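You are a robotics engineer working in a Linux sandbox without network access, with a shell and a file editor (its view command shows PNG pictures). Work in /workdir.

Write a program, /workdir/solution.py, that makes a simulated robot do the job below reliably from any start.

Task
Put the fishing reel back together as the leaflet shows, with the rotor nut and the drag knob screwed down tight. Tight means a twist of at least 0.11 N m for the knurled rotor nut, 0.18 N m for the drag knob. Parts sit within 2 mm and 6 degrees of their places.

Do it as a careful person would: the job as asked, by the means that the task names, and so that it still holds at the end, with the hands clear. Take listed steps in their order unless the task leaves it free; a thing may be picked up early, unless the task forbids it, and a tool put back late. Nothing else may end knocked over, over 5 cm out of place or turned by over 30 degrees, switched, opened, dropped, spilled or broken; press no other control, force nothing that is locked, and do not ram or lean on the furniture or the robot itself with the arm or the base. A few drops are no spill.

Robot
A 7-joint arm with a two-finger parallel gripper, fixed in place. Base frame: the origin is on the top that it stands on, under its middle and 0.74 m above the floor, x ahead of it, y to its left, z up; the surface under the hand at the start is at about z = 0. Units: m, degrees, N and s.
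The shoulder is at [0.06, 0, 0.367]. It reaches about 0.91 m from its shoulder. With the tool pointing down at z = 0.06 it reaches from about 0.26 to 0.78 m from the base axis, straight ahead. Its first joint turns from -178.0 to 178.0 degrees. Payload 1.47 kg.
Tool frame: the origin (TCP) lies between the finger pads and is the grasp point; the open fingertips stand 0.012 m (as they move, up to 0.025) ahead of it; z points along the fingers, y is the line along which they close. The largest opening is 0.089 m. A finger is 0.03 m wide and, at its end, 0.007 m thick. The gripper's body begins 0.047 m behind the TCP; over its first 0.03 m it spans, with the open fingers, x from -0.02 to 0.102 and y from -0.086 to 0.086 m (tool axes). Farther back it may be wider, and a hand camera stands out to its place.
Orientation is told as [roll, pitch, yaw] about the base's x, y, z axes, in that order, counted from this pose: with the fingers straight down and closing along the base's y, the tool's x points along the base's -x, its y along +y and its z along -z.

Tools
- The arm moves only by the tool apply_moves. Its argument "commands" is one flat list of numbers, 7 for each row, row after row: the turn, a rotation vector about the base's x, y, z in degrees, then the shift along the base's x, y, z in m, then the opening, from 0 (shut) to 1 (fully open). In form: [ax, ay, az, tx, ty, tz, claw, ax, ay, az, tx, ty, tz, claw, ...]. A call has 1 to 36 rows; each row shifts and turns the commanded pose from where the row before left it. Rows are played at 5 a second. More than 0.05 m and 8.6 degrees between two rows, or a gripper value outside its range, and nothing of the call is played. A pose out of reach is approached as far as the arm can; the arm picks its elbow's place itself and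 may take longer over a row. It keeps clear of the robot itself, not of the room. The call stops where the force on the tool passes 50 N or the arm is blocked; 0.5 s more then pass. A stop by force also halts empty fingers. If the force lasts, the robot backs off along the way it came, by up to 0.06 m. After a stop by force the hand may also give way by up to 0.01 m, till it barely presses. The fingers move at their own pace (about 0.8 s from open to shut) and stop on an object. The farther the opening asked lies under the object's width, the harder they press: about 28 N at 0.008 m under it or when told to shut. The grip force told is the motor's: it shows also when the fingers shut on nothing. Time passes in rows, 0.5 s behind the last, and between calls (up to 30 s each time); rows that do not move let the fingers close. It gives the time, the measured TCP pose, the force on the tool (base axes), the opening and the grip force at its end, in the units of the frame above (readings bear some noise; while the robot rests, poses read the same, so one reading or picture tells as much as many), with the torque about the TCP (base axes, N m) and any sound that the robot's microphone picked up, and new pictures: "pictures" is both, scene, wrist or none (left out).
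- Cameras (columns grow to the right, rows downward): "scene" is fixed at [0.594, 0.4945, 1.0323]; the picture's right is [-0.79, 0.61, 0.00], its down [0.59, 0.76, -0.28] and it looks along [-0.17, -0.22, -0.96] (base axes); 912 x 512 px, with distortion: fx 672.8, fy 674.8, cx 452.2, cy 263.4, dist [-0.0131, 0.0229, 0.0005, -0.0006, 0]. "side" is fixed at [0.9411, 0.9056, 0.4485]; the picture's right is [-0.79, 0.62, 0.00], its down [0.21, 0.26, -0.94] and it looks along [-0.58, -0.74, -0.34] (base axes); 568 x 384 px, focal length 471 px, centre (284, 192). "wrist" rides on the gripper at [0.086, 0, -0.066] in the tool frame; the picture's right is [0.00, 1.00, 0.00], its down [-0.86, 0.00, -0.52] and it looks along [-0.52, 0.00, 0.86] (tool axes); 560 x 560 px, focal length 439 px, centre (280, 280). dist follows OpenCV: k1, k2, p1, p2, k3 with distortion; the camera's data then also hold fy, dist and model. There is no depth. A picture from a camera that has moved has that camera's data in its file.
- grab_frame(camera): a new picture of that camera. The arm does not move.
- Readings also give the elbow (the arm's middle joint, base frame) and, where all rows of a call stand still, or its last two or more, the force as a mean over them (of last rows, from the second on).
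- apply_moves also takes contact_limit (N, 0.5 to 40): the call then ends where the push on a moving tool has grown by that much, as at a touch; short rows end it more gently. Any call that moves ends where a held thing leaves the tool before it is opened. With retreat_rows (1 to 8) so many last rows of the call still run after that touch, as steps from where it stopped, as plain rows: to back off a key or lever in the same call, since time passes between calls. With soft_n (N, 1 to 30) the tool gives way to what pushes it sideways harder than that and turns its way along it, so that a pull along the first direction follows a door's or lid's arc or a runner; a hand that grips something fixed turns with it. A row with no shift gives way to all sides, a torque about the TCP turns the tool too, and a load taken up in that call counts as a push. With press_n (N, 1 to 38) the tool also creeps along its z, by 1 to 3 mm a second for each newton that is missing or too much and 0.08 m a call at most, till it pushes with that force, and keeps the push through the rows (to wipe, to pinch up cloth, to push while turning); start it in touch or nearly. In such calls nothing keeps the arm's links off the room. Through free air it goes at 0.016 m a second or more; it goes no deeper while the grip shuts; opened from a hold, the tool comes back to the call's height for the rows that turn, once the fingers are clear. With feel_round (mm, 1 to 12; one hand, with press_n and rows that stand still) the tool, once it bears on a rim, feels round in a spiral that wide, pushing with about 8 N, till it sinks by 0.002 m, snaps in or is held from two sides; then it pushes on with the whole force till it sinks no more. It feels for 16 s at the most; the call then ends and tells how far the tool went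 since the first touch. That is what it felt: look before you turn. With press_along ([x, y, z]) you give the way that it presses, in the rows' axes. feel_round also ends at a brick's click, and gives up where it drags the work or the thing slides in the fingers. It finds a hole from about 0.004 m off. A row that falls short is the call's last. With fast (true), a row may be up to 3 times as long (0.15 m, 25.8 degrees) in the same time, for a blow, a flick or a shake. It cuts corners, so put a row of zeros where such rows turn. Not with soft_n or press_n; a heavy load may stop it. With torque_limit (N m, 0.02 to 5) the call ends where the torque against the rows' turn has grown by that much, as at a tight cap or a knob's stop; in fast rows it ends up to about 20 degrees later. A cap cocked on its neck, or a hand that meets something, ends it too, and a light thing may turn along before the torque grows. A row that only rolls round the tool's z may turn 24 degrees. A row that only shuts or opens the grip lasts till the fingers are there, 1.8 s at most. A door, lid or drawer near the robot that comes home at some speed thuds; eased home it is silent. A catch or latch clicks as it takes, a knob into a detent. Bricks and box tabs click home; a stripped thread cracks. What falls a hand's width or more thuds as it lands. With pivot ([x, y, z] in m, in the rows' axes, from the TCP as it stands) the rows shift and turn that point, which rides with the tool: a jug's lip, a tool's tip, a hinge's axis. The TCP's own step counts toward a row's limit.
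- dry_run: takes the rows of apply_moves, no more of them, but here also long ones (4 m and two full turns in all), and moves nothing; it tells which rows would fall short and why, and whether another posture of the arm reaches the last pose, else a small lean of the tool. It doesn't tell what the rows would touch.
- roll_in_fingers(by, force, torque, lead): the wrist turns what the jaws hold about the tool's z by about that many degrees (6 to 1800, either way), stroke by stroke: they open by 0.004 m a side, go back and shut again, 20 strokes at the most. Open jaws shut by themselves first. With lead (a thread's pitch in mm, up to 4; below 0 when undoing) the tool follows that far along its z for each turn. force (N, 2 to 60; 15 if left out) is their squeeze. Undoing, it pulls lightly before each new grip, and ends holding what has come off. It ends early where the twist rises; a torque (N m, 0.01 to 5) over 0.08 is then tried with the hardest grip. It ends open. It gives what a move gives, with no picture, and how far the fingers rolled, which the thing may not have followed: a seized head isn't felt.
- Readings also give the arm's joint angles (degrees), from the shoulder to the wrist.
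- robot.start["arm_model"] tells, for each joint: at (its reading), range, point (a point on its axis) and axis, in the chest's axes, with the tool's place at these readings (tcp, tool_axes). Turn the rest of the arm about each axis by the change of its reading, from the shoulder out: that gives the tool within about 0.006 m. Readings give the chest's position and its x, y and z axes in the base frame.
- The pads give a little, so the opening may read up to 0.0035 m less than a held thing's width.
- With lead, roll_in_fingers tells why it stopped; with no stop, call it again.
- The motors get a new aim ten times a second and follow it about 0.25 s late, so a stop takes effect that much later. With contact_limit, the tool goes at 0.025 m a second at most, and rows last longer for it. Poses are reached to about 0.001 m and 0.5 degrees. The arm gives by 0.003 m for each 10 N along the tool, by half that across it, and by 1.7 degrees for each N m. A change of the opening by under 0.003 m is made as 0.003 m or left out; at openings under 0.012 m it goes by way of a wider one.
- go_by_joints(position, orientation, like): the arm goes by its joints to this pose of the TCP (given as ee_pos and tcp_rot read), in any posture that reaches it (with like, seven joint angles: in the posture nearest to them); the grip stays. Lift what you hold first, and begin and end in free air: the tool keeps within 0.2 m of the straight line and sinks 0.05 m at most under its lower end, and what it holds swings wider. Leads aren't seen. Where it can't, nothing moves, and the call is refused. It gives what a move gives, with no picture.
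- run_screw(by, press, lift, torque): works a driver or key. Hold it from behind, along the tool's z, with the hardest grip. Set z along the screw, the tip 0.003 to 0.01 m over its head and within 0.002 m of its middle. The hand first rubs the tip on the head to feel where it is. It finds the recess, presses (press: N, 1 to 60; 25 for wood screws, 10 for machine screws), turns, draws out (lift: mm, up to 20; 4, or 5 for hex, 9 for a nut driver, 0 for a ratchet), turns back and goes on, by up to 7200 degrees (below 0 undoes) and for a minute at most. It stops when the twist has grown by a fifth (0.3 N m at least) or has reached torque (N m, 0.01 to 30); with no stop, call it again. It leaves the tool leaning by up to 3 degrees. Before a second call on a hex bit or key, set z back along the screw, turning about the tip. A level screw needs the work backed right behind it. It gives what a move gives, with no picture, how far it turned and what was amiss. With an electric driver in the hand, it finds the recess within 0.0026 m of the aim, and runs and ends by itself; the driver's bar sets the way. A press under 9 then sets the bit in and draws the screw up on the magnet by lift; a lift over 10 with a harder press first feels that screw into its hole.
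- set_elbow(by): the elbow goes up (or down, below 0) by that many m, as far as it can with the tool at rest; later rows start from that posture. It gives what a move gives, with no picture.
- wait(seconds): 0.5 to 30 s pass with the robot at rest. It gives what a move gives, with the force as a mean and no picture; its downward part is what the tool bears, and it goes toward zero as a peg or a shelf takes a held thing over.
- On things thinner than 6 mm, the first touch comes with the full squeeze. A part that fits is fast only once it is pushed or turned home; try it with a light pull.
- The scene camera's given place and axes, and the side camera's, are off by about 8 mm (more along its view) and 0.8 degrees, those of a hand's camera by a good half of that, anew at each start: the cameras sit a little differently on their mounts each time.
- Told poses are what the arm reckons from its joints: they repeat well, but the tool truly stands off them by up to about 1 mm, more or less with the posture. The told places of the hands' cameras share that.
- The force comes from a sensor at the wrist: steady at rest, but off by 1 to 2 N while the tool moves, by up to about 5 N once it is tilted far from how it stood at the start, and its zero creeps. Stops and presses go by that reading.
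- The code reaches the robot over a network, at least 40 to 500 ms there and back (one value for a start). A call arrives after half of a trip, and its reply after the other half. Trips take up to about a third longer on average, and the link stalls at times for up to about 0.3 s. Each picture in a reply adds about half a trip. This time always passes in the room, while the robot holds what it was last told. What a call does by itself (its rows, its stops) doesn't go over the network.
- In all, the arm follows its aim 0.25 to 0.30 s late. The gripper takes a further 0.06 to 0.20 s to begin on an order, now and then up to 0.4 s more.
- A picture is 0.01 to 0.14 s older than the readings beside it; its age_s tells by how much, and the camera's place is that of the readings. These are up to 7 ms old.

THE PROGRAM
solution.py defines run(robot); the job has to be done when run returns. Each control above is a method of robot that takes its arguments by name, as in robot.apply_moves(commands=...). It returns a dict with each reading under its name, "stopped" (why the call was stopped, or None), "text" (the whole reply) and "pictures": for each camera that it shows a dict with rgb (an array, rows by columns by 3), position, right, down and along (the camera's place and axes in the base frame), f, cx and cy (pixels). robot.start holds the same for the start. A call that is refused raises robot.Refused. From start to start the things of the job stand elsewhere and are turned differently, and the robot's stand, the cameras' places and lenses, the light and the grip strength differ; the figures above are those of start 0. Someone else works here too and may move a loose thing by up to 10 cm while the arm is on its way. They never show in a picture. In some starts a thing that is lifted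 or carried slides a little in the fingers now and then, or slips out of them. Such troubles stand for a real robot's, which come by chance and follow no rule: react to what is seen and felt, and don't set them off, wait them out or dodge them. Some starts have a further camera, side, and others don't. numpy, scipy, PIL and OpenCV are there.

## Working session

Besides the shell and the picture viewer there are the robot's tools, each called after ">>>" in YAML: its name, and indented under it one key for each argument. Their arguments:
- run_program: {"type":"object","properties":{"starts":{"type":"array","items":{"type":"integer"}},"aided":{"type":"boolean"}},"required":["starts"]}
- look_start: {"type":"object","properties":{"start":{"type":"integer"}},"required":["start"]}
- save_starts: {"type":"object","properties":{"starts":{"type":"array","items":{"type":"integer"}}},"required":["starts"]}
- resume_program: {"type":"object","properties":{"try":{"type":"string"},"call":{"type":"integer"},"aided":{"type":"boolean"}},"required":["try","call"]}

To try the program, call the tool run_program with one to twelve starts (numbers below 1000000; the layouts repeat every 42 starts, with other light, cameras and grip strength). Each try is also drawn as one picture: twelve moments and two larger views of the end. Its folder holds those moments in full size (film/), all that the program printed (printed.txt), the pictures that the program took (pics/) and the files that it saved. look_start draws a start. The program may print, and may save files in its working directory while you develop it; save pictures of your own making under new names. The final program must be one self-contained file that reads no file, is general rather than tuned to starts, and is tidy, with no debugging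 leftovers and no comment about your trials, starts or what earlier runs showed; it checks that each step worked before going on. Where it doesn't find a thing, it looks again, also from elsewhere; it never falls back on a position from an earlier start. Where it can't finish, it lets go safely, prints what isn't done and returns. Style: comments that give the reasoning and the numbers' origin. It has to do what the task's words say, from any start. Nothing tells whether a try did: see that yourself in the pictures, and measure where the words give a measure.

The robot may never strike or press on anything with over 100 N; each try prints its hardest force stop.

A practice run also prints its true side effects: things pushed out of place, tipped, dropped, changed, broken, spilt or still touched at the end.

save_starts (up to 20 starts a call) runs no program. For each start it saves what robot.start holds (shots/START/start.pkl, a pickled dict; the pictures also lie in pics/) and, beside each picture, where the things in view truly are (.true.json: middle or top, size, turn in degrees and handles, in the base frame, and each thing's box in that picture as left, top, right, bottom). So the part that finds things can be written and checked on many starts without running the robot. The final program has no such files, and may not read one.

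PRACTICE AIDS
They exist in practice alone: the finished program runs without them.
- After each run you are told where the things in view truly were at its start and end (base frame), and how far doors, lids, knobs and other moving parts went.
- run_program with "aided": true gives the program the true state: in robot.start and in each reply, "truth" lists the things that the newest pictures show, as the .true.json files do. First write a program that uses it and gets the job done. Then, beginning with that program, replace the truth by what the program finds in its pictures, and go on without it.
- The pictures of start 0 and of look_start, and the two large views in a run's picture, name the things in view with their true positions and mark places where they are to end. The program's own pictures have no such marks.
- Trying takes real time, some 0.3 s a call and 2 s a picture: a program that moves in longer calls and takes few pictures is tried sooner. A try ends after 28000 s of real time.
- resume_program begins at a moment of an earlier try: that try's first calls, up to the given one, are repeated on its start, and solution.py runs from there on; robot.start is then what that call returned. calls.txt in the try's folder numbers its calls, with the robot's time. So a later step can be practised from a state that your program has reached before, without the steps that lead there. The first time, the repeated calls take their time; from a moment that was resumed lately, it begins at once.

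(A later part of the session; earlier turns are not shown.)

>>> run_program:
  starts: [158,159,160,165,166,168,170,172,173,174,175,176]
  aided: true

```text
start 158: the program ran to its end; ended at 1723 s after 632 calls; force stops 0; side effects: reel gear on the floor; picture: runs/032_start158/film.png
truly, at the start (base frame, m): reel rotor middle [0.633, -0.286, 0.021], turned -16.0 degrees; click gear middle [0.578, -0.099, 0.004], turned 8.0 degrees; reel spool middle [0.173, -0.264, 0.023], turned 131.0 degrees; fiber drag washer middle [0.666, -0.129, 0.02], turned -173.0 degrees; steel drag washer middle [0.718, -0.123, 0.02], turned -173.0 degrees; knurled rotor nut middle [0.564, -0.224, 0.006], turned 105.0 degrees; drag knob middle [0.416, -0.063, 0.011], turned -12.0 degrees
truly, at the end (base frame, m): reel rotor middle [0.467, -0.171, 0.113], turned 172.0 degrees; click gear middle [-0.049, 0.449, -0.736], turned 32.0 degrees; reel spool middle [0.173, -0.264, 0.023], turned 131.0 degrees; fiber drag washer middle [0.666, -0.129, 0.02], turned -173.0 degrees; steel drag washer middle [0.718, -0.123, 0.02], turned -173.0 degrees; knurled rotor nut middle [0.466, -0.18, 0.11], turned 28.0 degrees; drag knob middle [0.416, -0.063, 0.011], turned -12.0 degrees; washer rest middle [0.692, -0.126, 0.009], turned -173.0 degrees; leaflet middle [0.388, -0.501, 0.133], turned 174.0 degrees
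Trying again: injected drop.
Trying again: injected drop.
Trying again: injected drop.
Trying again: the fingers missed the click gear.
Trying again: the fingers missed the click gear.
Trying again: the fingers missed the click gear.
Trying again: the fingers met something on the way down.
Trying again: the fingers met something on the way down.
Trying again: the fingers met something on the way down.
Trying again: the fingers met something on the way down.
Trying again: the fingers met something on the way down.
Trying again: the fingers met something on the way down.
Trying again: the fingers met something on the way down.
Stopped: the click gear is not to be seen. Not done: click gear, spool, fibre washer, steel washer, drag knob.

start 159: the program ran to its end; ended at 870 s after 271 calls; force stops 8, the hardest at 79 N; side effects: none; picture: runs/032_start159/film.png
truly, at the start (base frame, m): reel rotor middle [0.309, 0.598, 0.021], turned 41.0 degrees; click gear middle [0.182, 0.253, 0.004], turned -77.0 degrees; reel spool middle [0.149, 0.635, 0.023], turned 48.0 degrees; fiber drag washer middle [0.249, 0.299, 0.02], turned 91.0 degrees; steel drag washer middle [0.25, 0.247, 0.02], turned 91.0 degrees; knurled rotor nut middle [0.232, 0.368, 0.006], turned -87.0 degrees; drag knob middle [0.092, 0.773, 0.011], turned -165.0 degrees; leaflet middle [-0.143, 0.544, 0.133], turned 92.0 degrees; washer rest middle [0.25, 0.273, 0.009], turned 91.0 degrees
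truly, at the end (base frame, m): reel rotor middle [0.186, 0.503, 0.113], turned 90.0 degrees; click gear middle [0.178, 0.502, 0.121], turned -31.0 degrees; reel spool middle [0.178, 0.502, 0.124], turned 140.0 degrees; fiber drag washer middle [0.11, 0.464, 0.01], turned -32.0 degrees; steel drag washer middle [0.25, 0.247, 0.02], turned 91.0 degrees; knurled rotor nut middle [0.178, 0.502, 0.11], turned 56.0 degrees; drag knob middle [0.092, 0.773, 0.011], turned -165.0 degrees; leaflet middle [-0.143, 0.544, 0.133], turned 92.0 degrees; washer rest middle [0.25, 0.273, 0.009], turned 91.0 degrees
Trying again: injected drop.
Trying again: the fingers missed the rotor.
Trying again: injected drop.
Trying again: injected drop.
Trying again: injected drop.
Trying again: injected drop.
Trying again: stopped in row 4: the force on the tool passed its limit at 71 N (the readings are from after the stop); the commanded pose is now the measured one.
Trying again: stopped in row 4: the force on the tool passed its limit at 56 N (the readings are from after the stop); the commanded pose is now the measured one.
Trying again: stopped in row 6: the held thing left the tool; the commanded pose is now the measured one.
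Trying again: stopped in row 5: the force on the tool passed its limit at 57 N (the readings are from after the stop); the commanded pose is now the measured one.
Trying again: stopped in row 7: the held thing left the tool; the commanded pose is now the measured one.
Stopped: there is no way to take hold of the fibre washer. Not done: fibre washer, steel washer, drag knob.

start 160: the program ran to its end; ended at 532 s after 124 calls; force stops 0; side effects: reel rotor on the floor; picture: runs/032_start160/film.png
truly, at the start (base frame, m): reel rotor middle [0.308, 0.443, 0.021], turned -163.0 degrees; click gear middle [0.522, 0.256, 0.004], turned 82.0 degrees; reel spool middle [0.125, 0.284, 0.023], turned 87.0 degrees; fiber drag washer middle [0.567, 0.451, 0.02], turned -167.0 degrees; steel drag washer middle [0.617, 0.463, 0.02], turned -167.0 degrees; knurled rotor nut middle [0.165, 0.206, 0.006], turned 54.0 degrees; drag knob middle [0.377, 0.114, 0.011], turned -51.0 degrees
truly, at the end (base frame, m): reel rotor middle [-0.078, 0.109, -0.719], turned -97.0 degrees; click gear middle [0.522, 0.256, 0.004], turned 82.0 degrees; reel spool middle [0.125, 0.284, 0.023], turned 87.0 degrees; fiber drag washer middle [0.567, 0.451, 0.02], turned -167.0 degrees; steel drag washer middle [0.617, 0.463, 0.02], turned -167.0 degrees; knurled rotor nut middle [0.165, 0.206, 0.006], turned 54.0 degrees; drag knob middle [0.377, 0.114, 0.011], turned -51.0 degrees; leaflet middle [0.473, -0.05, 0.133], turned -128.0 degrees; washer rest middle [0.592, 0.457, 0.009], turned -167.0 degrees
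Trying again: injected drop.
Stopped: the rotor is not to be seen. Not done: rotor, rotor nut, click gear, spool, fibre washer, steel washer, drag knob.

start 165: the program ran to its end; ended at 612 s after 228 calls; force stops 0; side effects: none; picture: runs/032_start165/film.png
truly, at the start (base frame, m): reel rotor middle [0.577, -0.282, 0.021], turned -176.0 degrees; click gear middle [0.419, -0.329, 0.004], turned 71.0 degrees; reel spool middle [0.706, -0.156, 0.023], turned -157.0 degrees; fiber drag washer middle [0.224, -0.242, 0.02], turned -21.0 degrees; steel drag washer middle [0.175, -0.224, 0.02], turned -21.0 degrees; knurled rotor nut middle [0.476, -0.354, 0.006], turned -35.0 degrees; drag knob middle [0.701, -0.269, 0.011], turned -106.0 degrees; washer rest middle [0.2, -0.233, 0.009], turned -21.0 degrees
truly, at the end (base frame, m): reel rotor middle [0.501, -0.173, 0.113], turned 0.0 degrees; click gear middle [0.501, -0.165, 0.121], turned -87.0 degrees; reel spool middle [1.035, 0.293, 0.029], turned 93.0 degrees; fiber drag washer middle [0.224, -0.242, 0.02], turned -21.0 degrees; steel drag washer middle [0.175, -0.224, 0.02], turned -21.0 degrees; knurled rotor nut middle [0.501, -0.165, 0.11], turned 69.0 degrees; drag knob middle [0.701, -0.269, 0.011], turned -106.0 degrees; washer rest middle [0.2, -0.233, 0.009], turned -21.0 degrees; leaflet middle [0.579, 0.179, 0.133], turned 1.0 degrees
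Trying again: injected drop.
Trying again: the fingers missed the rotor.
Trying again: injected drop.
Trying again: injected drop.
Trying again: injected drop.
Stopped: the spool is not to be seen. Not done: spool, fibre washer, steel washer, drag knob.

start 166: the program ran to its end; ended at 769 s after 266 calls; force stops 0; side effects: reel spool on the floor; picture: runs/032_start166/film.png
truly, at the start (base frame, m): reel rotor middle [0.45, 0.439, 0.021], turned -21.0 degrees; click gear middle [0.565, 0.173, 0.004], turned 141.0 degrees; reel spool middle [0.287, 0.405, 0.023], turned 37.0 degrees; fiber drag washer middle [0.608, 0.461, 0.02], turned -128.0 degrees; steel drag washer middle [0.64, 0.502, 0.02], turned -128.0 degrees; knurled rotor nut middle [0.259, 0.086, 0.006], turned 89.0 degrees; drag knob middle [0.275, 0.183, 0.011], turned -143.0 degrees; leaflet middle [0.685, 0.091, 0.133], turned -136.0 degrees
truly, at the end (base frame, m): 
Trying again: injected drop.
Trying again: injected drop.
Trying again: injected drop.
Trying again: injected drop.
Stopped: the spool is not to be seen. Not done: spool, fibre washer, steel washer, drag knob.

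start 168: the program ran to its end; ended at 612 s after 123 calls; force stops 0; side effects: reel rotor on the floor; picture: runs/032_start168/film.png
truly, at the start (base frame, m): reel rotor middle [0.507, 0.344, 0.021], turned 81.0 degrees; click gear middle [0.675, 0.376, 0.004], turned 101.0 degrees; reel spool middle [0.138, 0.258, 0.023], turned -60.0 degrees; fiber drag washer middle [0.642, 0.132, 0.02], turned -156.0 degrees; steel drag washer middle [0.69, 0.153, 0.02], turned -156.0 degrees; knurled rotor nut middle [0.57, 0.108, 0.006], turned -123.0 degrees; drag knob middle [0.37, 0.201, 0.011], turned 40.0 degrees
truly, at the end (base frame, m): reel rotor middle [0.408, -0.095, -0.719], turned 161.0 degrees; click gear middle [0.675, 0.376, 0.004], turned 101.0 degrees; reel spool middle [0.138, 0.258, 0.023], turned -60.0 degrees; fiber drag washer middle [0.642, 0.132, 0.02], turned -156.0 degrees; steel drag washer middle [0.69, 0.153, 0.02], turned -156.0 degrees; knurled rotor nut middle [0.57, 0.108, 0.006], turned -123.0 degrees; drag knob middle [0.37, 0.201, 0.011], turned 40.0 degrees; washer rest middle [0.666, 0.142, 0.009], turned -156.0 degrees; leaflet middle [0.627, -0.05, 0.133], turned -175.0 degrees
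Trying again: injected drop.
Stopped: the rotor is not to be seen. Not done: rotor, rotor nut, click gear, spool, fibre washer, steel washer, drag knob.

start 170: the program ran to its end; ended at 376 s after 147 calls; force stops 0; side effects: none; picture: runs/032_start170/film.png
truly, at the start (base frame, m): reel rotor middle [0.571, 0.295, 0.021], turned 163.0 degrees; click gear middle [0.419, 0.302, 0.004], turned -137.0 degrees; reel spool middle [0.412, 0.132, 0.023], turned 45.0 degrees; fiber drag washer middle [0.754, 0.311, 0.02], turned -178.0 degrees; steel drag washer middle [0.806, 0.312, 0.02], turned -178.0 degrees; knurled rotor nut middle [0.46, 0.068, 0.006], turned 111.0 degrees; drag knob middle [0.237, -0.062, 0.011], turned 86.0 degrees
truly, at the end (base frame, m): 
Trying again: injected drop.
Trying again: injected drop.
Trying again: injected drop.
Stopped: there is no way to take hold of the click gear. Not done: click gear, spool, fibre washer, steel washer, drag knob.

start 172: the program ran to its end; ended at 478 s after 187 calls; force stops 0; side effects: reel spool on the floor; picture: runs/032_start172/film.png
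truly, at the start (base frame, m): reel rotor middle [0.53, 0.186, 0.021], turned -34.0 degrees; click gear middle [0.401, 0.173, 0.004], turned -141.0 degrees; reel spool middle [0.342, 0.091, 0.023], turned -127.0 degrees; fiber drag washer middle [0.753, 0.105, 0.02], turned -168.0 degrees; steel drag washer middle [0.804, 0.115, 0.02], turned -168.0 degrees; knurled rotor nut middle [0.418, 0.064, 0.006], turned -152.0 degrees; drag knob middle [0.42, -0.014, 0.011], turned 102.0 degrees; leaflet middle [0.571, -0.177, 0.133], turned -160.0 degrees
truly, at the end (base frame, m): reel rotor middle [0.504, 0.088, 0.113], turned -171.0 degrees; click gear middle [0.505, 0.08, 0.121], turned -161.0 degrees; reel spool middle [-0.397, -0.302, -0.711], turned 144.0 degrees; fiber drag washer middle [0.753, 0.105, 0.02], turned -168.0 degrees; steel drag washer middle [0.804, 0.115, 0.02], turned -168.0 degrees; knurled rotor nut middle [0.505, 0.08, 0.11], turned 166.0 degrees; drag knob middle [0.42, -0.014, 0.011], turned 102.0 degrees; leaflet middle [0.571, -0.177, 0.133], turned -160.0 degrees; washer rest middle [0.779, 0.11, 0.009], turned -168.0 degrees
Trying again: injected drop.
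Trying again: injected drop.
Trying again: injected drop.
Trying again: injected drop.
Stopped: the spool is not to be seen. Not done: spool, fibre washer, steel washer, drag knob.

start 173: the program ran to its end; ended at 582 s after 125 calls; force stops 0; side effects: none; picture: runs/032_start173/film.png
truly, at the start (base frame, m): reel rotor middle [0.046, 0.408, 0.021], turned 168.0 degrees; click gear middle [0.065, 0.329, 0.004], turned -54.0 degrees; reel spool middle [0.079, 0.644, 0.023], turned -65.0 degrees; fiber drag washer middle [0.241, 0.327, 0.02], turned 99.0 degrees; steel drag washer middle [0.249, 0.276, 0.02], turned 99.0 degrees; knurled rotor nut middle [0.132, 0.425, 0.006], turned -173.0 degrees; drag knob middle [0.252, 0.485, 0.011], turned -83.0 degrees; leaflet middle [-0.162, 0.472, 0.133], turned 99.0 degrees
truly, at the end (base frame, m): reel rotor middle [0.072, 0.178, 0.021], turned -133.0 degrees; click gear middle [0.039, 0.316, 0.004], turned 94.0 degrees; reel spool middle [0.079, 0.644, 0.023], turned -65.0 degrees; fiber drag washer middle [0.241, 0.327, 0.02], turned 99.0 degrees; steel drag washer middle [0.249, 0.276, 0.02], turned 99.0 degrees; knurled rotor nut middle [0.131, 0.425, 0.006], turned -173.0 degrees; drag knob middle [0.252, 0.485, 0.011], turned -83.0 degrees; leaflet middle [-0.162, 0.472, 0.133], turned 99.0 degrees; washer rest middle [0.245, 0.301, 0.009], turned 99.0 degrees
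Trying again: injected drop.
Trying again: stopped in row 10: the held thing left the tool; the commanded pose is now the measured one.
Stopped: the rotor is not to be seen. Not done: rotor, rotor nut, click gear, spool, fibre washer, steel washer, drag knob.

start 174: the program ran to its end; ended at 1046 s after 366 calls; force stops 0; side effects: porch reel oil can was pushed out of place; picture: runs/032_start174/film.png
truly, at the start (base frame, m): reel rotor middle [0.479, 0.355, 0.021], turned 57.0 degrees; click gear middle [0.551, 0.414, 0.004], turned -155.0 degrees; reel spool middle [0.328, 0.147, 0.023], turned 117.0 degrees; fiber drag washer middle [0.694, 0.376, 0.02], turned -158.0 degrees; steel drag washer middle [0.742, 0.396, 0.02], turned -158.0 degrees; knurled rotor nut middle [0.521, 0.094, 0.006], turned -168.0 degrees; drag knob middle [0.281, 0.077, 0.011], turned 136.0 degrees; leaflet middle [0.522, -0.101, 0.133], turned -138.0 degrees
truly, at the end (base frame, m): reel rotor middle [0.422, 0.212, 0.113], turned -149.0 degrees; click gear middle [0.427, 0.204, 0.121], turned -169.0 degrees; reel spool middle [0.427, 0.204, 0.124], turned -130.0 degrees; fiber drag washer middle [0.427, 0.204, 0.136], turned -175.0 degrees; steel drag washer middle [0.505, 0.217, 0.012], turned 33.0 degrees; knurled rotor nut middle [0.426, 0.204, 0.11], turned 164.0 degrees; drag knob middle [0.269, 0.035, 0.011], turned 158.0 degrees; leaflet middle [0.562, -0.068, 0.133], turned -135.0 degrees; washer rest middle [0.718, 0.386, 0.009], turned -158.0 degrees
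Trying again: injected drop.
Trying again: injected drop.
Trying again: injected drop.
Trying again: injected drop.
Trying again: stopped in row 7: the held thing left the tool; the commanded pose is now the measured one.
Trying again: injected drop.
Trying again: injected drop.
Stopped: the steel washer is not to be seen. Not done: steel washer, drag knob.

start 175: the program ran to its end; ended at 804 s after 316 calls; force stops 0; side effects: none; picture: runs/032_start175/film.png
truly, at the start (base frame, m): reel rotor middle [0.472, -0.376, 0.021], turned 135.0 degrees; click gear middle [0.173, -0.259, 0.004], turned -126.0 degrees; reel spool middle [0.343, -0.49, 0.023], turned -47.0 degrees; fiber drag washer middle [0.311, -0.604, 0.02], turned 140.0 degrees; steel drag washer middle [0.351, -0.637, 0.02], turned 140.0 degrees; knurled rotor nut middle [0.341, -0.27, 0.006], turned -74.0 degrees; drag knob middle [0.389, -0.226, 0.011], turned 65.0 degrees
truly, at the end (base frame, m): 
Trying again: injected drop.
Trying again: injected drop.
Stopped: the rotor nut does not come to lie on its seat. Not done: rotor nut, click gear, spool, fibre washer, steel washer, drag knob.

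start 176: the program ran to its end; ended at 555 s after 134 calls; force stops 0; side effects: reel rotor on the floor; picture: runs/032_start176/film.png
truly, at the start (base frame, m): reel rotor middle [0.683, -0.182, 0.021], turned 85.0 degrees; click gear middle [0.452, 0.056, 0.004], turned -179.0 degrees; reel spool middle [0.239, 0.078, 0.023], turned -60.0 degrees; fiber drag washer middle [0.66, -0.425, 0.02], turned 107.0 degrees; steel drag washer middle [0.675, -0.475, 0.02], turned 107.0 degrees; knurled rotor nut middle [0.342, 0.037, 0.006], turned -88.0 degrees; drag knob middle [0.453, -0.072, 0.011], turned -140.0 degrees; leaflet middle [0.342, -0.461, 0.133], turned 148.0 degrees
truly, at the end (base frame, m): reel rotor middle [0.04, 0.422, -0.719], turned -48.0 degrees; click gear middle [0.452, 0.056, 0.004], turned -179.0 degrees; reel spool middle [0.239, 0.078, 0.023], turned -60.0 degrees; fiber drag washer middle [0.66, -0.425, 0.02], turned 107.0 degrees; steel drag washer middle [0.675, -0.475, 0.02], turned 107.0 degrees; knurled rotor nut middle [0.342, 0.037, 0.006], turned -88.0 degrees; drag knob middle [0.453, -0.072, 0.011], turned -140.0 degrees; leaflet middle [0.342, -0.461, 0.133], turned 148.0 degrees; washer rest middle [0.668, -0.45, 0.009], turned 107.0 degrees
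Trying again: injected drop.
Stopped: the rotor is not to be seen. Not done: rotor, rotor nut, click gear, spool, fibre washer, steel washer, drag knob.
```

```bash
cd /workdir && wc -l src/* dev/*.py dev/*.sh && ls runs | tail -30
```

```text
    11 src/00_head.py
   261 src/10_geom.py
   137 src/20_things.py
   184 src/30_vision.py
   155 src/35_edges.py
   230 src/40_arm.py
   293 src/50_plan.py
   241 src/55_scout.py
   357 src/60_job.py
   102 dev/base.py
    51 dev/cal.py
    13 dev/cases.py
     7 dev/check.py
    29 dev/col0.py
    52 dev/dims.py
    51 dev/drop.py
    16 dev/dropdata.py
    25 dev/e1.py
    15 dev/e2.py
    20 dev/e3.py
    54 dev/eng.py
    35 dev/hooks.py
    17 dev/inhand.py
    21 dev/inject.py
    36 dev/lab1.py
    19 dev/lab2.py
    18 dev/lab3.py
    23 dev/lab4.py
    13 dev/landed.py
     8 dev/lastview.py
    68 dev/lib.py
    30 dev/m1.py
    10 dev/m2.py
    23 dev/m3.py
    15 dev/m4.py
    10 dev/mont.py
    11 dev/moved.py
     9 dev/sheet.py
    16 dev/slides.py
    19 dev/state.py
    13 dev/t1.py
     9 dev/t10.py
    22 dev/t11.py
    13 dev/t2.py
    24 dev/t3.py
    13 dev/t4.py
    11 dev/t5.py
    25 dev/t6.py
    40 dev/t6b.py
    15 dev/t7.py
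    14 dev/t8.py
    13 dev/t9.py
  1745 dev/tidy_v1.py
    19 dev/truth.py
     1 dev/final.sh
     1 dev/last.sh
     2 dev/log.sh
     1 dev/mk.sh
     2 dev/sum.sh
  4688 total
028_start156
028_start157
029_start158
029_start159
029_start160
029_start162
029_start165
029_start166
029_start168
029_start169
029_start170
029_start171
029_start172
029_start173
030_start146
030_start153
031_start146
031_start153
032_start158
032_start159
032_start160
032_start165
032_start166
032_start168
032_start170
032_start172
032_start173
032_start174
032_start175
032_start176
```

```bash
cd /workdir && cat src/00_head.py src/10_geom.py src/20_things.py
```

```text
"""Puts the fishing reel back together in the leaflet's order: rotor, rotor nut, click
gear, spool, fibre washer, steel washer, drag knob. Nut and knob are screwed down tight.

The reel is found with the hand camera, which is then trued up on it. Every thing has a
small solid model that serves to find it in pictures and to plan grasps and ways round it.
Each part is measured just before it is taken, seen again in the hand over the shaft, slid
on by feel, and looked at on its seat before the next one is begun. A part that has been
moved, or has slipped out, is sought and taken again, however it lies.

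Lengths are in m unless said otherwise, angles in degrees.
"""
import functools
import heapq
import itertools

import cv2
import numpy as np
from scipy import ndimage
from scipy.spatial.transform import Rotation

MM = 1e-3
UP = np.array([0.0, 0.0, 1.0])
NOTHING = np.zeros((0, 3))
CROSS = np.array([(0, 0, 0), (1, 0, 0), (-1, 0, 0), (0, 1, 0), (0, -1, 0)])     # a point and four round it


# ------------------------------------------------------------------ frames

def turn(rotvec):
    """Rotation matrix of a rotation vector in radians."""
    return cv2.Rodrigues(np.asarray(rotvec, float))[0]


def rotvec_of(R):
    return Rotation.from_matrix(R).as_rotvec()


def about_z(degrees):
    return turn(UP * np.radians(degrees))


def about_y(degrees):
    return turn([0.0, np.radians(degrees), 0.0])


def wrap(degrees):
    return (degrees + 180.0) % 360.0 - 180.0


def heading(v):
    return float(np.degrees(np.arctan2(v[1], v[0])))


def norm(v):
    return float(np.linalg.norm(v))


class Pose:
    """A frame: its origin p and its axes, the columns of R."""

    def __init__(self, p=(0.0, 0.0, 0.0), R=None):
        self.p = np.array(p, float)
        self.R = np.eye(3) if R is None else np.array(R, float)

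    def __matmul__(self, other):
        return Pose(self.out(other.p), self.R @ other.R)

    def inverse(self):
        return Pose(-self.R.T @ self.p, self.R.T)

    def out(self, local):
        return np.asarray(local) @ self.R.T + self.p

    def into(self, points):
        return (np.asarray(points) - self.p) @ self.R

    def shifted(self, by):
        return Pose(self.p + by, self.R)

    def turned(self, R, about):
        """This frame turned by R about one of its own points."""
        pivot = self.out(about)
        return Pose(pivot + R @ (self.p - pivot), R @ self.R)

    def raised(self, by):
        return self.shifted(UP * by)

    def at_height(self, z):
        return self.raised(z - self.p[2])

    @property
    def yaw(self):
        return heading(self.R[:, 0])

    @property
    def tilt(self):
        """Angle between the frame's z and the vertical, in degrees."""
        return float(np.degrees(np.arccos(np.clip(self.R[2, 2], -1.0, 1.0))))


def upright(p, yaw=0.0):
    return Pose(p, about_z(yaw))


# ------------------------------------------------------------------ solids
# Things are modelled as a few tubes and blocks, given in mm in the thing's
# own frame. One model serves three ends: which colour a ray meets, where the
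# edges lie in a picture, and how far the hand stays away.

def slab(origin, way, low, high):
    """Stretch (t0, t1) of the rays origin + t * way between two parallel planes."""
    way = np.where(np.abs(way) < 1e-9, 1e-9, way)
    a, b = (low - origin) / way, (high - origin) / way
    return np.minimum(a, b), np.maximum(a, b)


class Tube:
    """An upright cylinder, perhaps bored. sharp names its usable edges:
    t(op rim), b(ottom rim), h(ole's mouth), u(nderside's mouth), s(ides against the background)."""

    def __init__(self, diameter, z0, z1, colour, sharp='', bore=0.0, at=(0.0, 0.0)):
        self.r, self.bore = diameter * MM / 2, bore * MM / 2
        self.z0, self.z1 = z0 * MM, z1 * MM
        self.at = np.array(at, float) * MM
        self.colour, self.sharp = colour, sharp

    def within(self, eye, ways, radius):
        o, d = eye[:2] - self.at, ways[:, :2]
        a, b = (d * d).sum(1) + 1e-12, d @ o
        square = b * b - a * (o @ o - radius ** 2)
        root = np.sqrt(np.maximum(square, 0.0))
        return np.where(square > 0, (-b - root) / a, np.inf), np.where(square > 0, (-b + root) / a, -np.inf)

    def hit(self, eye, ways):
        """Where each ray first meets the solid (inf where it misses)."""
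        t0, t1 = self.within(eye, ways, self.r)
        z0, z1 = slab(eye[2], ways[:, 2], self.z0, self.z1)
        t0, t1 = np.maximum(t0, z0), np.minimum(t1, z1)
        if self.bore:
            h0, h1 = self.within(eye, ways, self.bore)
            t0 = np.where((t0 >= h0) & (t0 < h1), h1, t0)
        return np.where((t0 < t1) & (t0 > 0), t0, np.inf)

    def edges(self, eye):
        """Points on the usable edges and the edges' directions there."""
        points, ways = [NOTHING], [NOTHING]
        for key, radius, z in zip('tbhu', (self.r, self.r, self.bore, self.bore), (self.z1, self.z0) * 2):
            if key in self.sharp:
                a = np.linspace(0, 2 * np.pi, int(np.clip(4 * radius / MM, 20, 64)), endpoint=False)
                points.append(np.c_[self.at + radius * np.c_[np.cos(a), np.sin(a)], np.full(len(a), z)])
                ways.append(np.c_[-np.sin(a), np.cos(a), 0 * a])
        if 's' in self.sharp:
            o = eye[:2] - self.at
            half = np.arccos(min(1.0, self.r / max(norm(o), 1e-9)))
            z = self.z0 + (self.z1 - self.z0) * np.linspace(0.15, 0.85, 10)
            for a in np.arctan2(o[1], o[0]) + np.array([-half, half]):
                points.append(np.c_[np.tile(self.at + self.r * np.array([np.cos(a), np.sin(a)]), (len(z), 1)), z])
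                ways.append(np.tile(UP, (len(z), 1)))
        return np.vstack(points), np.vstack(ways)

    def corners(self):
        a = np.radians(np.arange(0, 360, 15))
        return np.array([(*xy, z) for xy in self.at + self.r * np.c_[np.cos(a), np.sin(a)] for z in (self.z0, self.z1)])

    def distance(self, points):
        out = np.linalg.norm(points[:, :2] - self.at, axis=1) - self.r
        over = np.maximum(self.z0 - points[:, 2], points[:, 2] - self.z1)
        return np.hypot(np.maximum(out, 0), np.maximum(over, 0)) + np.minimum(np.maximum(out, over), 0)


class Block:
    """A box along the axes of frame. sharp: t(op edges), b(ottom edges), s(ide edges)."""

    def __init__(self, x, y, z, colour, sharp='', frame=Pose()):
        self.low, self.high = np.sort(np.array([x, y, z], float).T * MM, axis=0)
        self.colour, self.sharp, self.frame = colour, sharp, frame

    def hit(self, eye, ways):
        t0, t1 = slab(self.frame.into(eye), ways @ self.frame.R, self.low, self.high)
        t0, t1 = t0.max(1), t1.min(1)
        return np.where((t0 < t1) & (t0 > 0), t0, np.inf)

    def edges(self, eye):
        (x0, y0, z0), (x1, y1, z1) = self.low, self.high
        ring = [(x0, y0), (x1, y0), (x1, y1), (x0, y1), (x0, y0)]
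        lines = [((*a, z), (*b, z)) for key, z in (('t', z1), ('b', z0)) if key in self.sharp
                 for a, b in zip(ring, ring[1:])]
        lines += [((*a, z0), (*a, z1)) for a in ring[:4] if 's' in self.sharp]
        points, ways = [NOTHING], [NOTHING]
        for a, b in np.array(lines):
            part = np.linspace(0.1, 0.9, int(np.clip(norm(b - a) / (4 * MM), 4, 24)))[:, None]
            points.append(a + part * (b - a))
            ways.append(np.tile((b - a) / norm(b - a), (len(part), 1)))
        return self.frame.out(np.vstack(points)), np.vstack(ways) @ self.frame.R.T

    def corners(self):
        return self.frame.out(list(itertools.product(*zip(self.low, self.high))))

    def distance(self, points):
        points = self.frame.into(points)
        out = np.maximum(self.low - points, points - self.high)
        return np.linalg.norm(np.maximum(out, 0), axis=1) + np.minimum(out.max(1), 0)


class Rod:
    """A thin stick with round ends from a to b, or a ball. It has no usable edges."""

    def __init__(self, a, b, diameter, colour):
        self.a, self.span = np.array(a, float) * MM, np.subtract(b, a) * MM
        self.r, self.colour = diameter * MM / 2, colour

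    def hit(self, eye, ways):
        to_a = self.a - eye
        start, span = to_a - ways * (ways @ to_a)[:, None], self.span - ways * (ways @ self.span)[:, None]
        part = np.clip(-(start * span).sum(1) / ((span * span).sum(1) + 1e-12), 0, 1)[:, None]
        depth = self.r ** 2 - ((start + part * span) ** 2).sum(1)
        t = ((to_a + part * self.span) * ways).sum(1) - np.sqrt(np.maximum(depth, 0))
        return np.where((depth > 0) & (t > 0), t, np.inf)

    def edges(self, eye):
        return NOTHING, NOTHING

    def corners(self):
        return np.array([end + way * self.r for end in (self.a, self.a + self.span) for way in (*np.eye(3), *-np.eye(3))])

    def distance(self, points):
        part = np.clip((points - self.a) @ self.span / (self.span @ self.span + 1e-12), 0, 1)
        return np.linalg.norm(points - self.a - part[:, None] * self.span, axis=1) - self.r


class Model:
    """A thing's solids, the colour that gives it away, a ball round it (its middle's
    height and its radius, mm) and the turn after which it looks the same (0: round)."""

    def __init__(self, name, colour, middle, radius, period, solids):
        self.name, self.colour, self.period, self.solids = name, colour, period, solids
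        self.middle, self.radius = np.array(middle, float) * MM, radius * MM
        self.corners = np.vstack([solid.corners() for solid in solids])

    def period_at(self, pose):
        """The turn about the vertical after which it looks the same, lying like this."""
        return self.period if abs(pose.R[2, 2]) > 0.999 else 360


def first_hit(things, eye, ways):
    """How far each unit ray goes to the nearest of things, a list of (model, pose), and the colour there."""
    nearest, colour = np.full(len(ways), np.inf), np.full(len(ways), '', 'U5')
    for model, pose in things:
        to_middle = pose.out(model.middle) - eye
        if not (np.linalg.norm(np.cross(ways, to_middle), axis=1) < model.radius).any():
            continue
        local_eye, local_ways = pose.into(eye), ways @ pose.R
        for solid in model.solids:
            t = solid.hit(local_eye, local_ways)
            colour[t < nearest] = solid.colour
            nearest = np.minimum(nearest, t)
    return nearest, colour


def gaps(things, centres, radii=0.0):
    """How far each of some balls is from things, up to 0.03 m; centres may have any shape."""
    least = np.full(np.shape(centres)[:-1], 0.03) + radii
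    for model, pose in things:
        local = pose.into(centres)
        near = np.linalg.norm(local - model.middle, axis=-1) < model.radius + least
        if near.any():
            least[near] = np.minimum(least[near], np.min([s.distance(local[near]) for s in model.solids], axis=0))
    return least - radii


def gap(things, centres, radii=0.0):
    return gaps(things, centres, radii).min()


# ------------------------------------------------------------------ the things
# Sizes are measured from close pictures. A part's origin is the middle of its
# underside. The reel's is the foot of its shaft, with x pointing away from the
# rod stub; the rotor's x points to its bail, so that, as the leaflet's view
# from above shows, its place has the reel's own heading.

REEL = Model('reel', 'blue', (-35, -10, 60), 135, 360, [
    Block((-111.2, 40.7), (-54.7, 54.7), (0, 7.3), 'plate', 'tb'),
    Block((-26, 26), (-15, 15), (34, 86), 'blue'),                # gear case
    Block((-76, -24), (-4.5, 4.5), (60, 74), 'blue'),             # leg
    Block((-76, -69), (-6.5, 6.5), (36, 98), 'blue'),             # foot
    Tube(41.9, 84, 91.7, 'blue', 't'),                            # neck, the rotor's seat
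    Tube(10, 91.7, 116, 'gold', 's'),                             # threaded sleeve
    Tube(6, 116, 152.5, '', 's'),                                 # shaft
    Tube(3.4, 152.5, 154.2, '', 't'),                             # the flat of its chamfered tip
    Tube(25, 7.3, 30, 'wood', at=(-87.8, 0)),                     # rod stub
    Tube(25, 30, 126, 'black', at=(-87.8, 0)),
    Rod((0, -17, 58), (0, -33, 58), 12, 'black'),                 # crank
    Rod((0, -33, 58), (40, -46, 34), 6, ''),
    Rod((40, -64, 34), (40, -68, 34), 27, 'black')])

BAIL = [(38 * np.cos(a), 37 * np.sin(a), 37.5) for a in np.radians(np.linspace(-80, 70, 7))]
ROTOR = Model('rotor', 'blue', (0, 0, 21), 49, 360, [
    Tube(48, 0, 12, 'blue', 'tbhu', bore=10.5),
    Block((-7.5, 7.5), (33.4, 40.3), (0, 42), 'blue', 'ts'),
    Block((-7.5, 7.5), (-40.3, -33.4), (0, 42), 'blue', 'ts'),
    Block((-7.5, 7.5), (22, 33.4), (0, 7), 'blue'),
    Block((-7.5, 7.5), (-33.4, -22), (0, 7), 'blue'),
    Rod((10, 37, 37), (12, 37, 37), 8.5, 'gold')]                 # line roller
    + [Rod(a, b, 3, '') for a, b in zip(BAIL, BAIL[1:])])

NUT = Model('rotor nut', 'gold', (0, 0, 5.5), 12.5, 0, [Tube(20.7, 0, 11, 'gold', 'tbhus', bore=10.3)])
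GEAR = Model('click gear', 'white', (0, 0, 4), 12.5, 0, [Tube(21.4, 0, 8, 'white', 'tbhu', bore=6.4)])
SPOOL = Model('spool', 'gold', (0, 0, 22.5), 38, 0, [
    Tube(58, 0, 24, 'gold', 'bus', bore=53),                      # the hollow skirt
    Tube(53, 23, 24, 'gold', 'u', bore=6.8),
    Tube(52, 24, 42.5, '', bore=29.3),                            # the line, as green as the bench
    Tube(29.3, 24, 33.7, 'gold', 'h', bore=6.8),                  # floor of the recess
    Tube(30, 33.7, 42.5, 'gold', bore=29.2),
    Tube(57, 42.5, 45, 'gold', 'th', bore=29.3)])
FIBRE = Model('fibre washer', 'red', (0, 0, 1.5), 13, 0, [Tube(25, 0, 3, 'red', 'tbh', bore=7)])
STEEL = Model('steel washer', 'steel', (0, 0, 1.5), 13, 0, [Tube(25, 0, 3, 'steel', 'tbh', bore=7)])
KNOB = Model('drag knob', 'black', (0, 0, 11), 24, 180, [
    Tube(24, 0, 7, 'black', 'bu', bore=6),
    Tube(41.7, 7, 10.5, 'black', 'tb'),
    Block((-17.5, 17.5), (-4.8, 4.8), (10.5, 22), 'black', 'ts')])

# The washers lie on the two ribs of a loose wooden rest.
REST = Model('washer rest', 'wood', (0, 0, 9), 52, 180, [
    Block((-45, 45), (-22, 22), (0, 10), 'wood', 'tbs'),
    Block((20, 32), (-20, 20), (10, 18), ''),
    Block((-32, -20), (-20, 20), (10, 18), '')])
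RIBS = [Pose((x * MM, 0, 18 * MM)) for x in (26, -26)]

# The leaflet leans back from its lower edge (the origin) and faces along x. It is
# 420 mm wide; the model adds what its place may be off by.
LEAFLET = Model('leaflet', 'white', (-95, 0, 132), 270, 360, [
    Block((-325, 0), (-218, 218), (-3, 0), 'white', frame=Pose((0, 0, 2 * MM), about_y(54)))])
# The wall stands about 0.3 m behind that edge; it is given in the leaflet's frame.
WALL = Model('wall', '', (-300, 0, 400), 800, 360, [Block((-450, -250), (-600, 600), (0, 800), '')])

# The bench, and the block that the arm stands on, with its foot and its pole.
BENCH = Model('bench', 'green', (0, 0, 0), 5000, 0, [Block((-3000, 3000), (-3000, 3000), (-100, 0), 'green')])
ON_BENCH = [(BENCH, Pose())]
STAND = Model('stand', 'black', (0, 0, 100), 700, 0, [
    Block((-165, 140), (-140, 220), (66, 104), 'black'), Tube(240, 0, 66, ''), Tube(70, 104, 700, '', at=(-110, 170))])


# Besides upright, a fallen part can lie on these faces of its hull: (tilt, heading of the
# side that is down). A washer may lean on something. TWO_SIDED parts go on either way up.
LYING = {ROTOR: [(180, 0), (119, 180), (68, 0), (92, 160), (92, -160), (125, 45), (125, -45), (90, 90), (90, -90)],
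         NUT: [(90, 0)], GEAR: [(90, 0)], SPOOL: [(90, 0), (180, 0)], FIBRE: [(22, 0)], STEEL: [(22, 0)],
         KNOB: [(144, 90), (180, 0), (100, 0)]}
TWO_SIDED = (NUT, GEAR, FIBRE, STEEL)
# Let go with less tilt than this, a part falls upright: some 10 degrees short of where its middle is over its edge.
RIGHTING = {ROTOR: 55, NUT: 50, GEAR: 55, SPOOL: 35, FIBRE: 70, STEEL: 70, KNOB: 70}
# The flat tops that it can lie on: bench, plate, washer rest, its ribs, mounted rotor, mounted spool.
LEVELS = np.array([0, 7.3, 10, 18, 104, 146.3]) * MM


class Grip:
    """A way to hold a part (mm). It is width across at the height level; the fingertips go past
    there by one of bites, best first, from slack farther apart a side. The fingers close along
    the part's y, turned by one of yaws (None: any)."""

    def __init__(self, width, level, bites, slack=5, yaws=None):
        self.width, self.level, self.slack, self.yaws = width * MM, level * MM, slack * MM, yaws
        self.bites = np.array(bites) * MM


# The best grip comes first. The fingertips are chamfered by about 1.5 mm, so even
# the least bite leaves 3.5 mm of the part's side between the pads.
GRIPS = {
    ROTOR: [Grip(81.5, 32, (10, 5), 3.7, (0, 180)),                     # over both arms
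            Grip(81.5, 14, (10, 5), 3.7, (0, 180)),
            Grip(48, 6, (6, 3), 5, (70, 90, 110, 250, 270, 290))],      # by the disc
    NUT: [Grip(20.5, 6.5, (4.5, 2, 0))],
    GEAR: [Grip(21, 4.75, (3.1, 1.7, 0.3))],
    SPOOL: [Grip(58, 32, (13,)), Grip(58, 16, (12, 6))],
    FIBRE: [Grip(25, 1.5, (4.5, 3.2, 2))],
    STEEL: [Grip(25, 1.5, (4.5, 3.2, 2))],
    KNOB: [Grip(41.3, 8.75, (6.7, 4.5, 2.3)),                           # by the rim
           Grip(10, 17.5, (5, 2), 8, (0, 180)),                         # by the bar
           Grip(24, 3.5, (3, 1))],                                      # by the boss
    REST: [Grip(44, 6, (4, 2, 0), 5, (0, 180))]}


class Seat:
    """Heights of a part's underside on the shaft (mm): where it ends, where it comes to lie
    when it is put on, and under which it slides down there by itself."""

    def __init__(self, home, landing, engaged):
        self.home, self.landing, self.engaged = home * MM, landing * MM, engaged * MM


# In the order of the leaflet's steps 2 to 8.
SEATS = {ROTOR: Seat(92, 92, 100), NUT: Seat(104, 110, 114.5), GEAR: Seat(116.5, 116.5, 140),
         SPOOL: Seat(101.3, 101.3, 122), FIBRE: Seat(134.5, 134.5, 152.5), STEEL: Seat(137.5, 137.5, 152.5),
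         KNOB: Seat(140.5, 145, 150.5)}
TIP = 0.1545            # height of the shaft's end
LET_GO = 3.5 * MM       # how far each finger goes back to let go


class Thread:
    """How a part is screwed down: the twist that the task asks and the one aimed at (N m), the pitch (mm), the
    grip, an opening that clears the part however it is turned (mm), and the step of tightening (degrees)."""

    def __init__(self, tight, firm, pitch, grip, opening, nudge):
        self.tight, self.firm, self.pitch = tight, firm, pitch * MM
        self.grip, self.opening, self.nudge = grip, opening * MM, nudge


# The nut comes to a stop soon after it bears. The knob squeezes its washers for three
# quarters of a turn first, and takes about 0.4 N m by the time it is right down.
THREADS = {NUT: Thread(0.11, 0.165, 1.0, GRIPS[NUT][0], 28, 3), KNOB: Thread(0.18, 0.43, 0.8, GRIPS[KNOB][1], 47, 10)}
```

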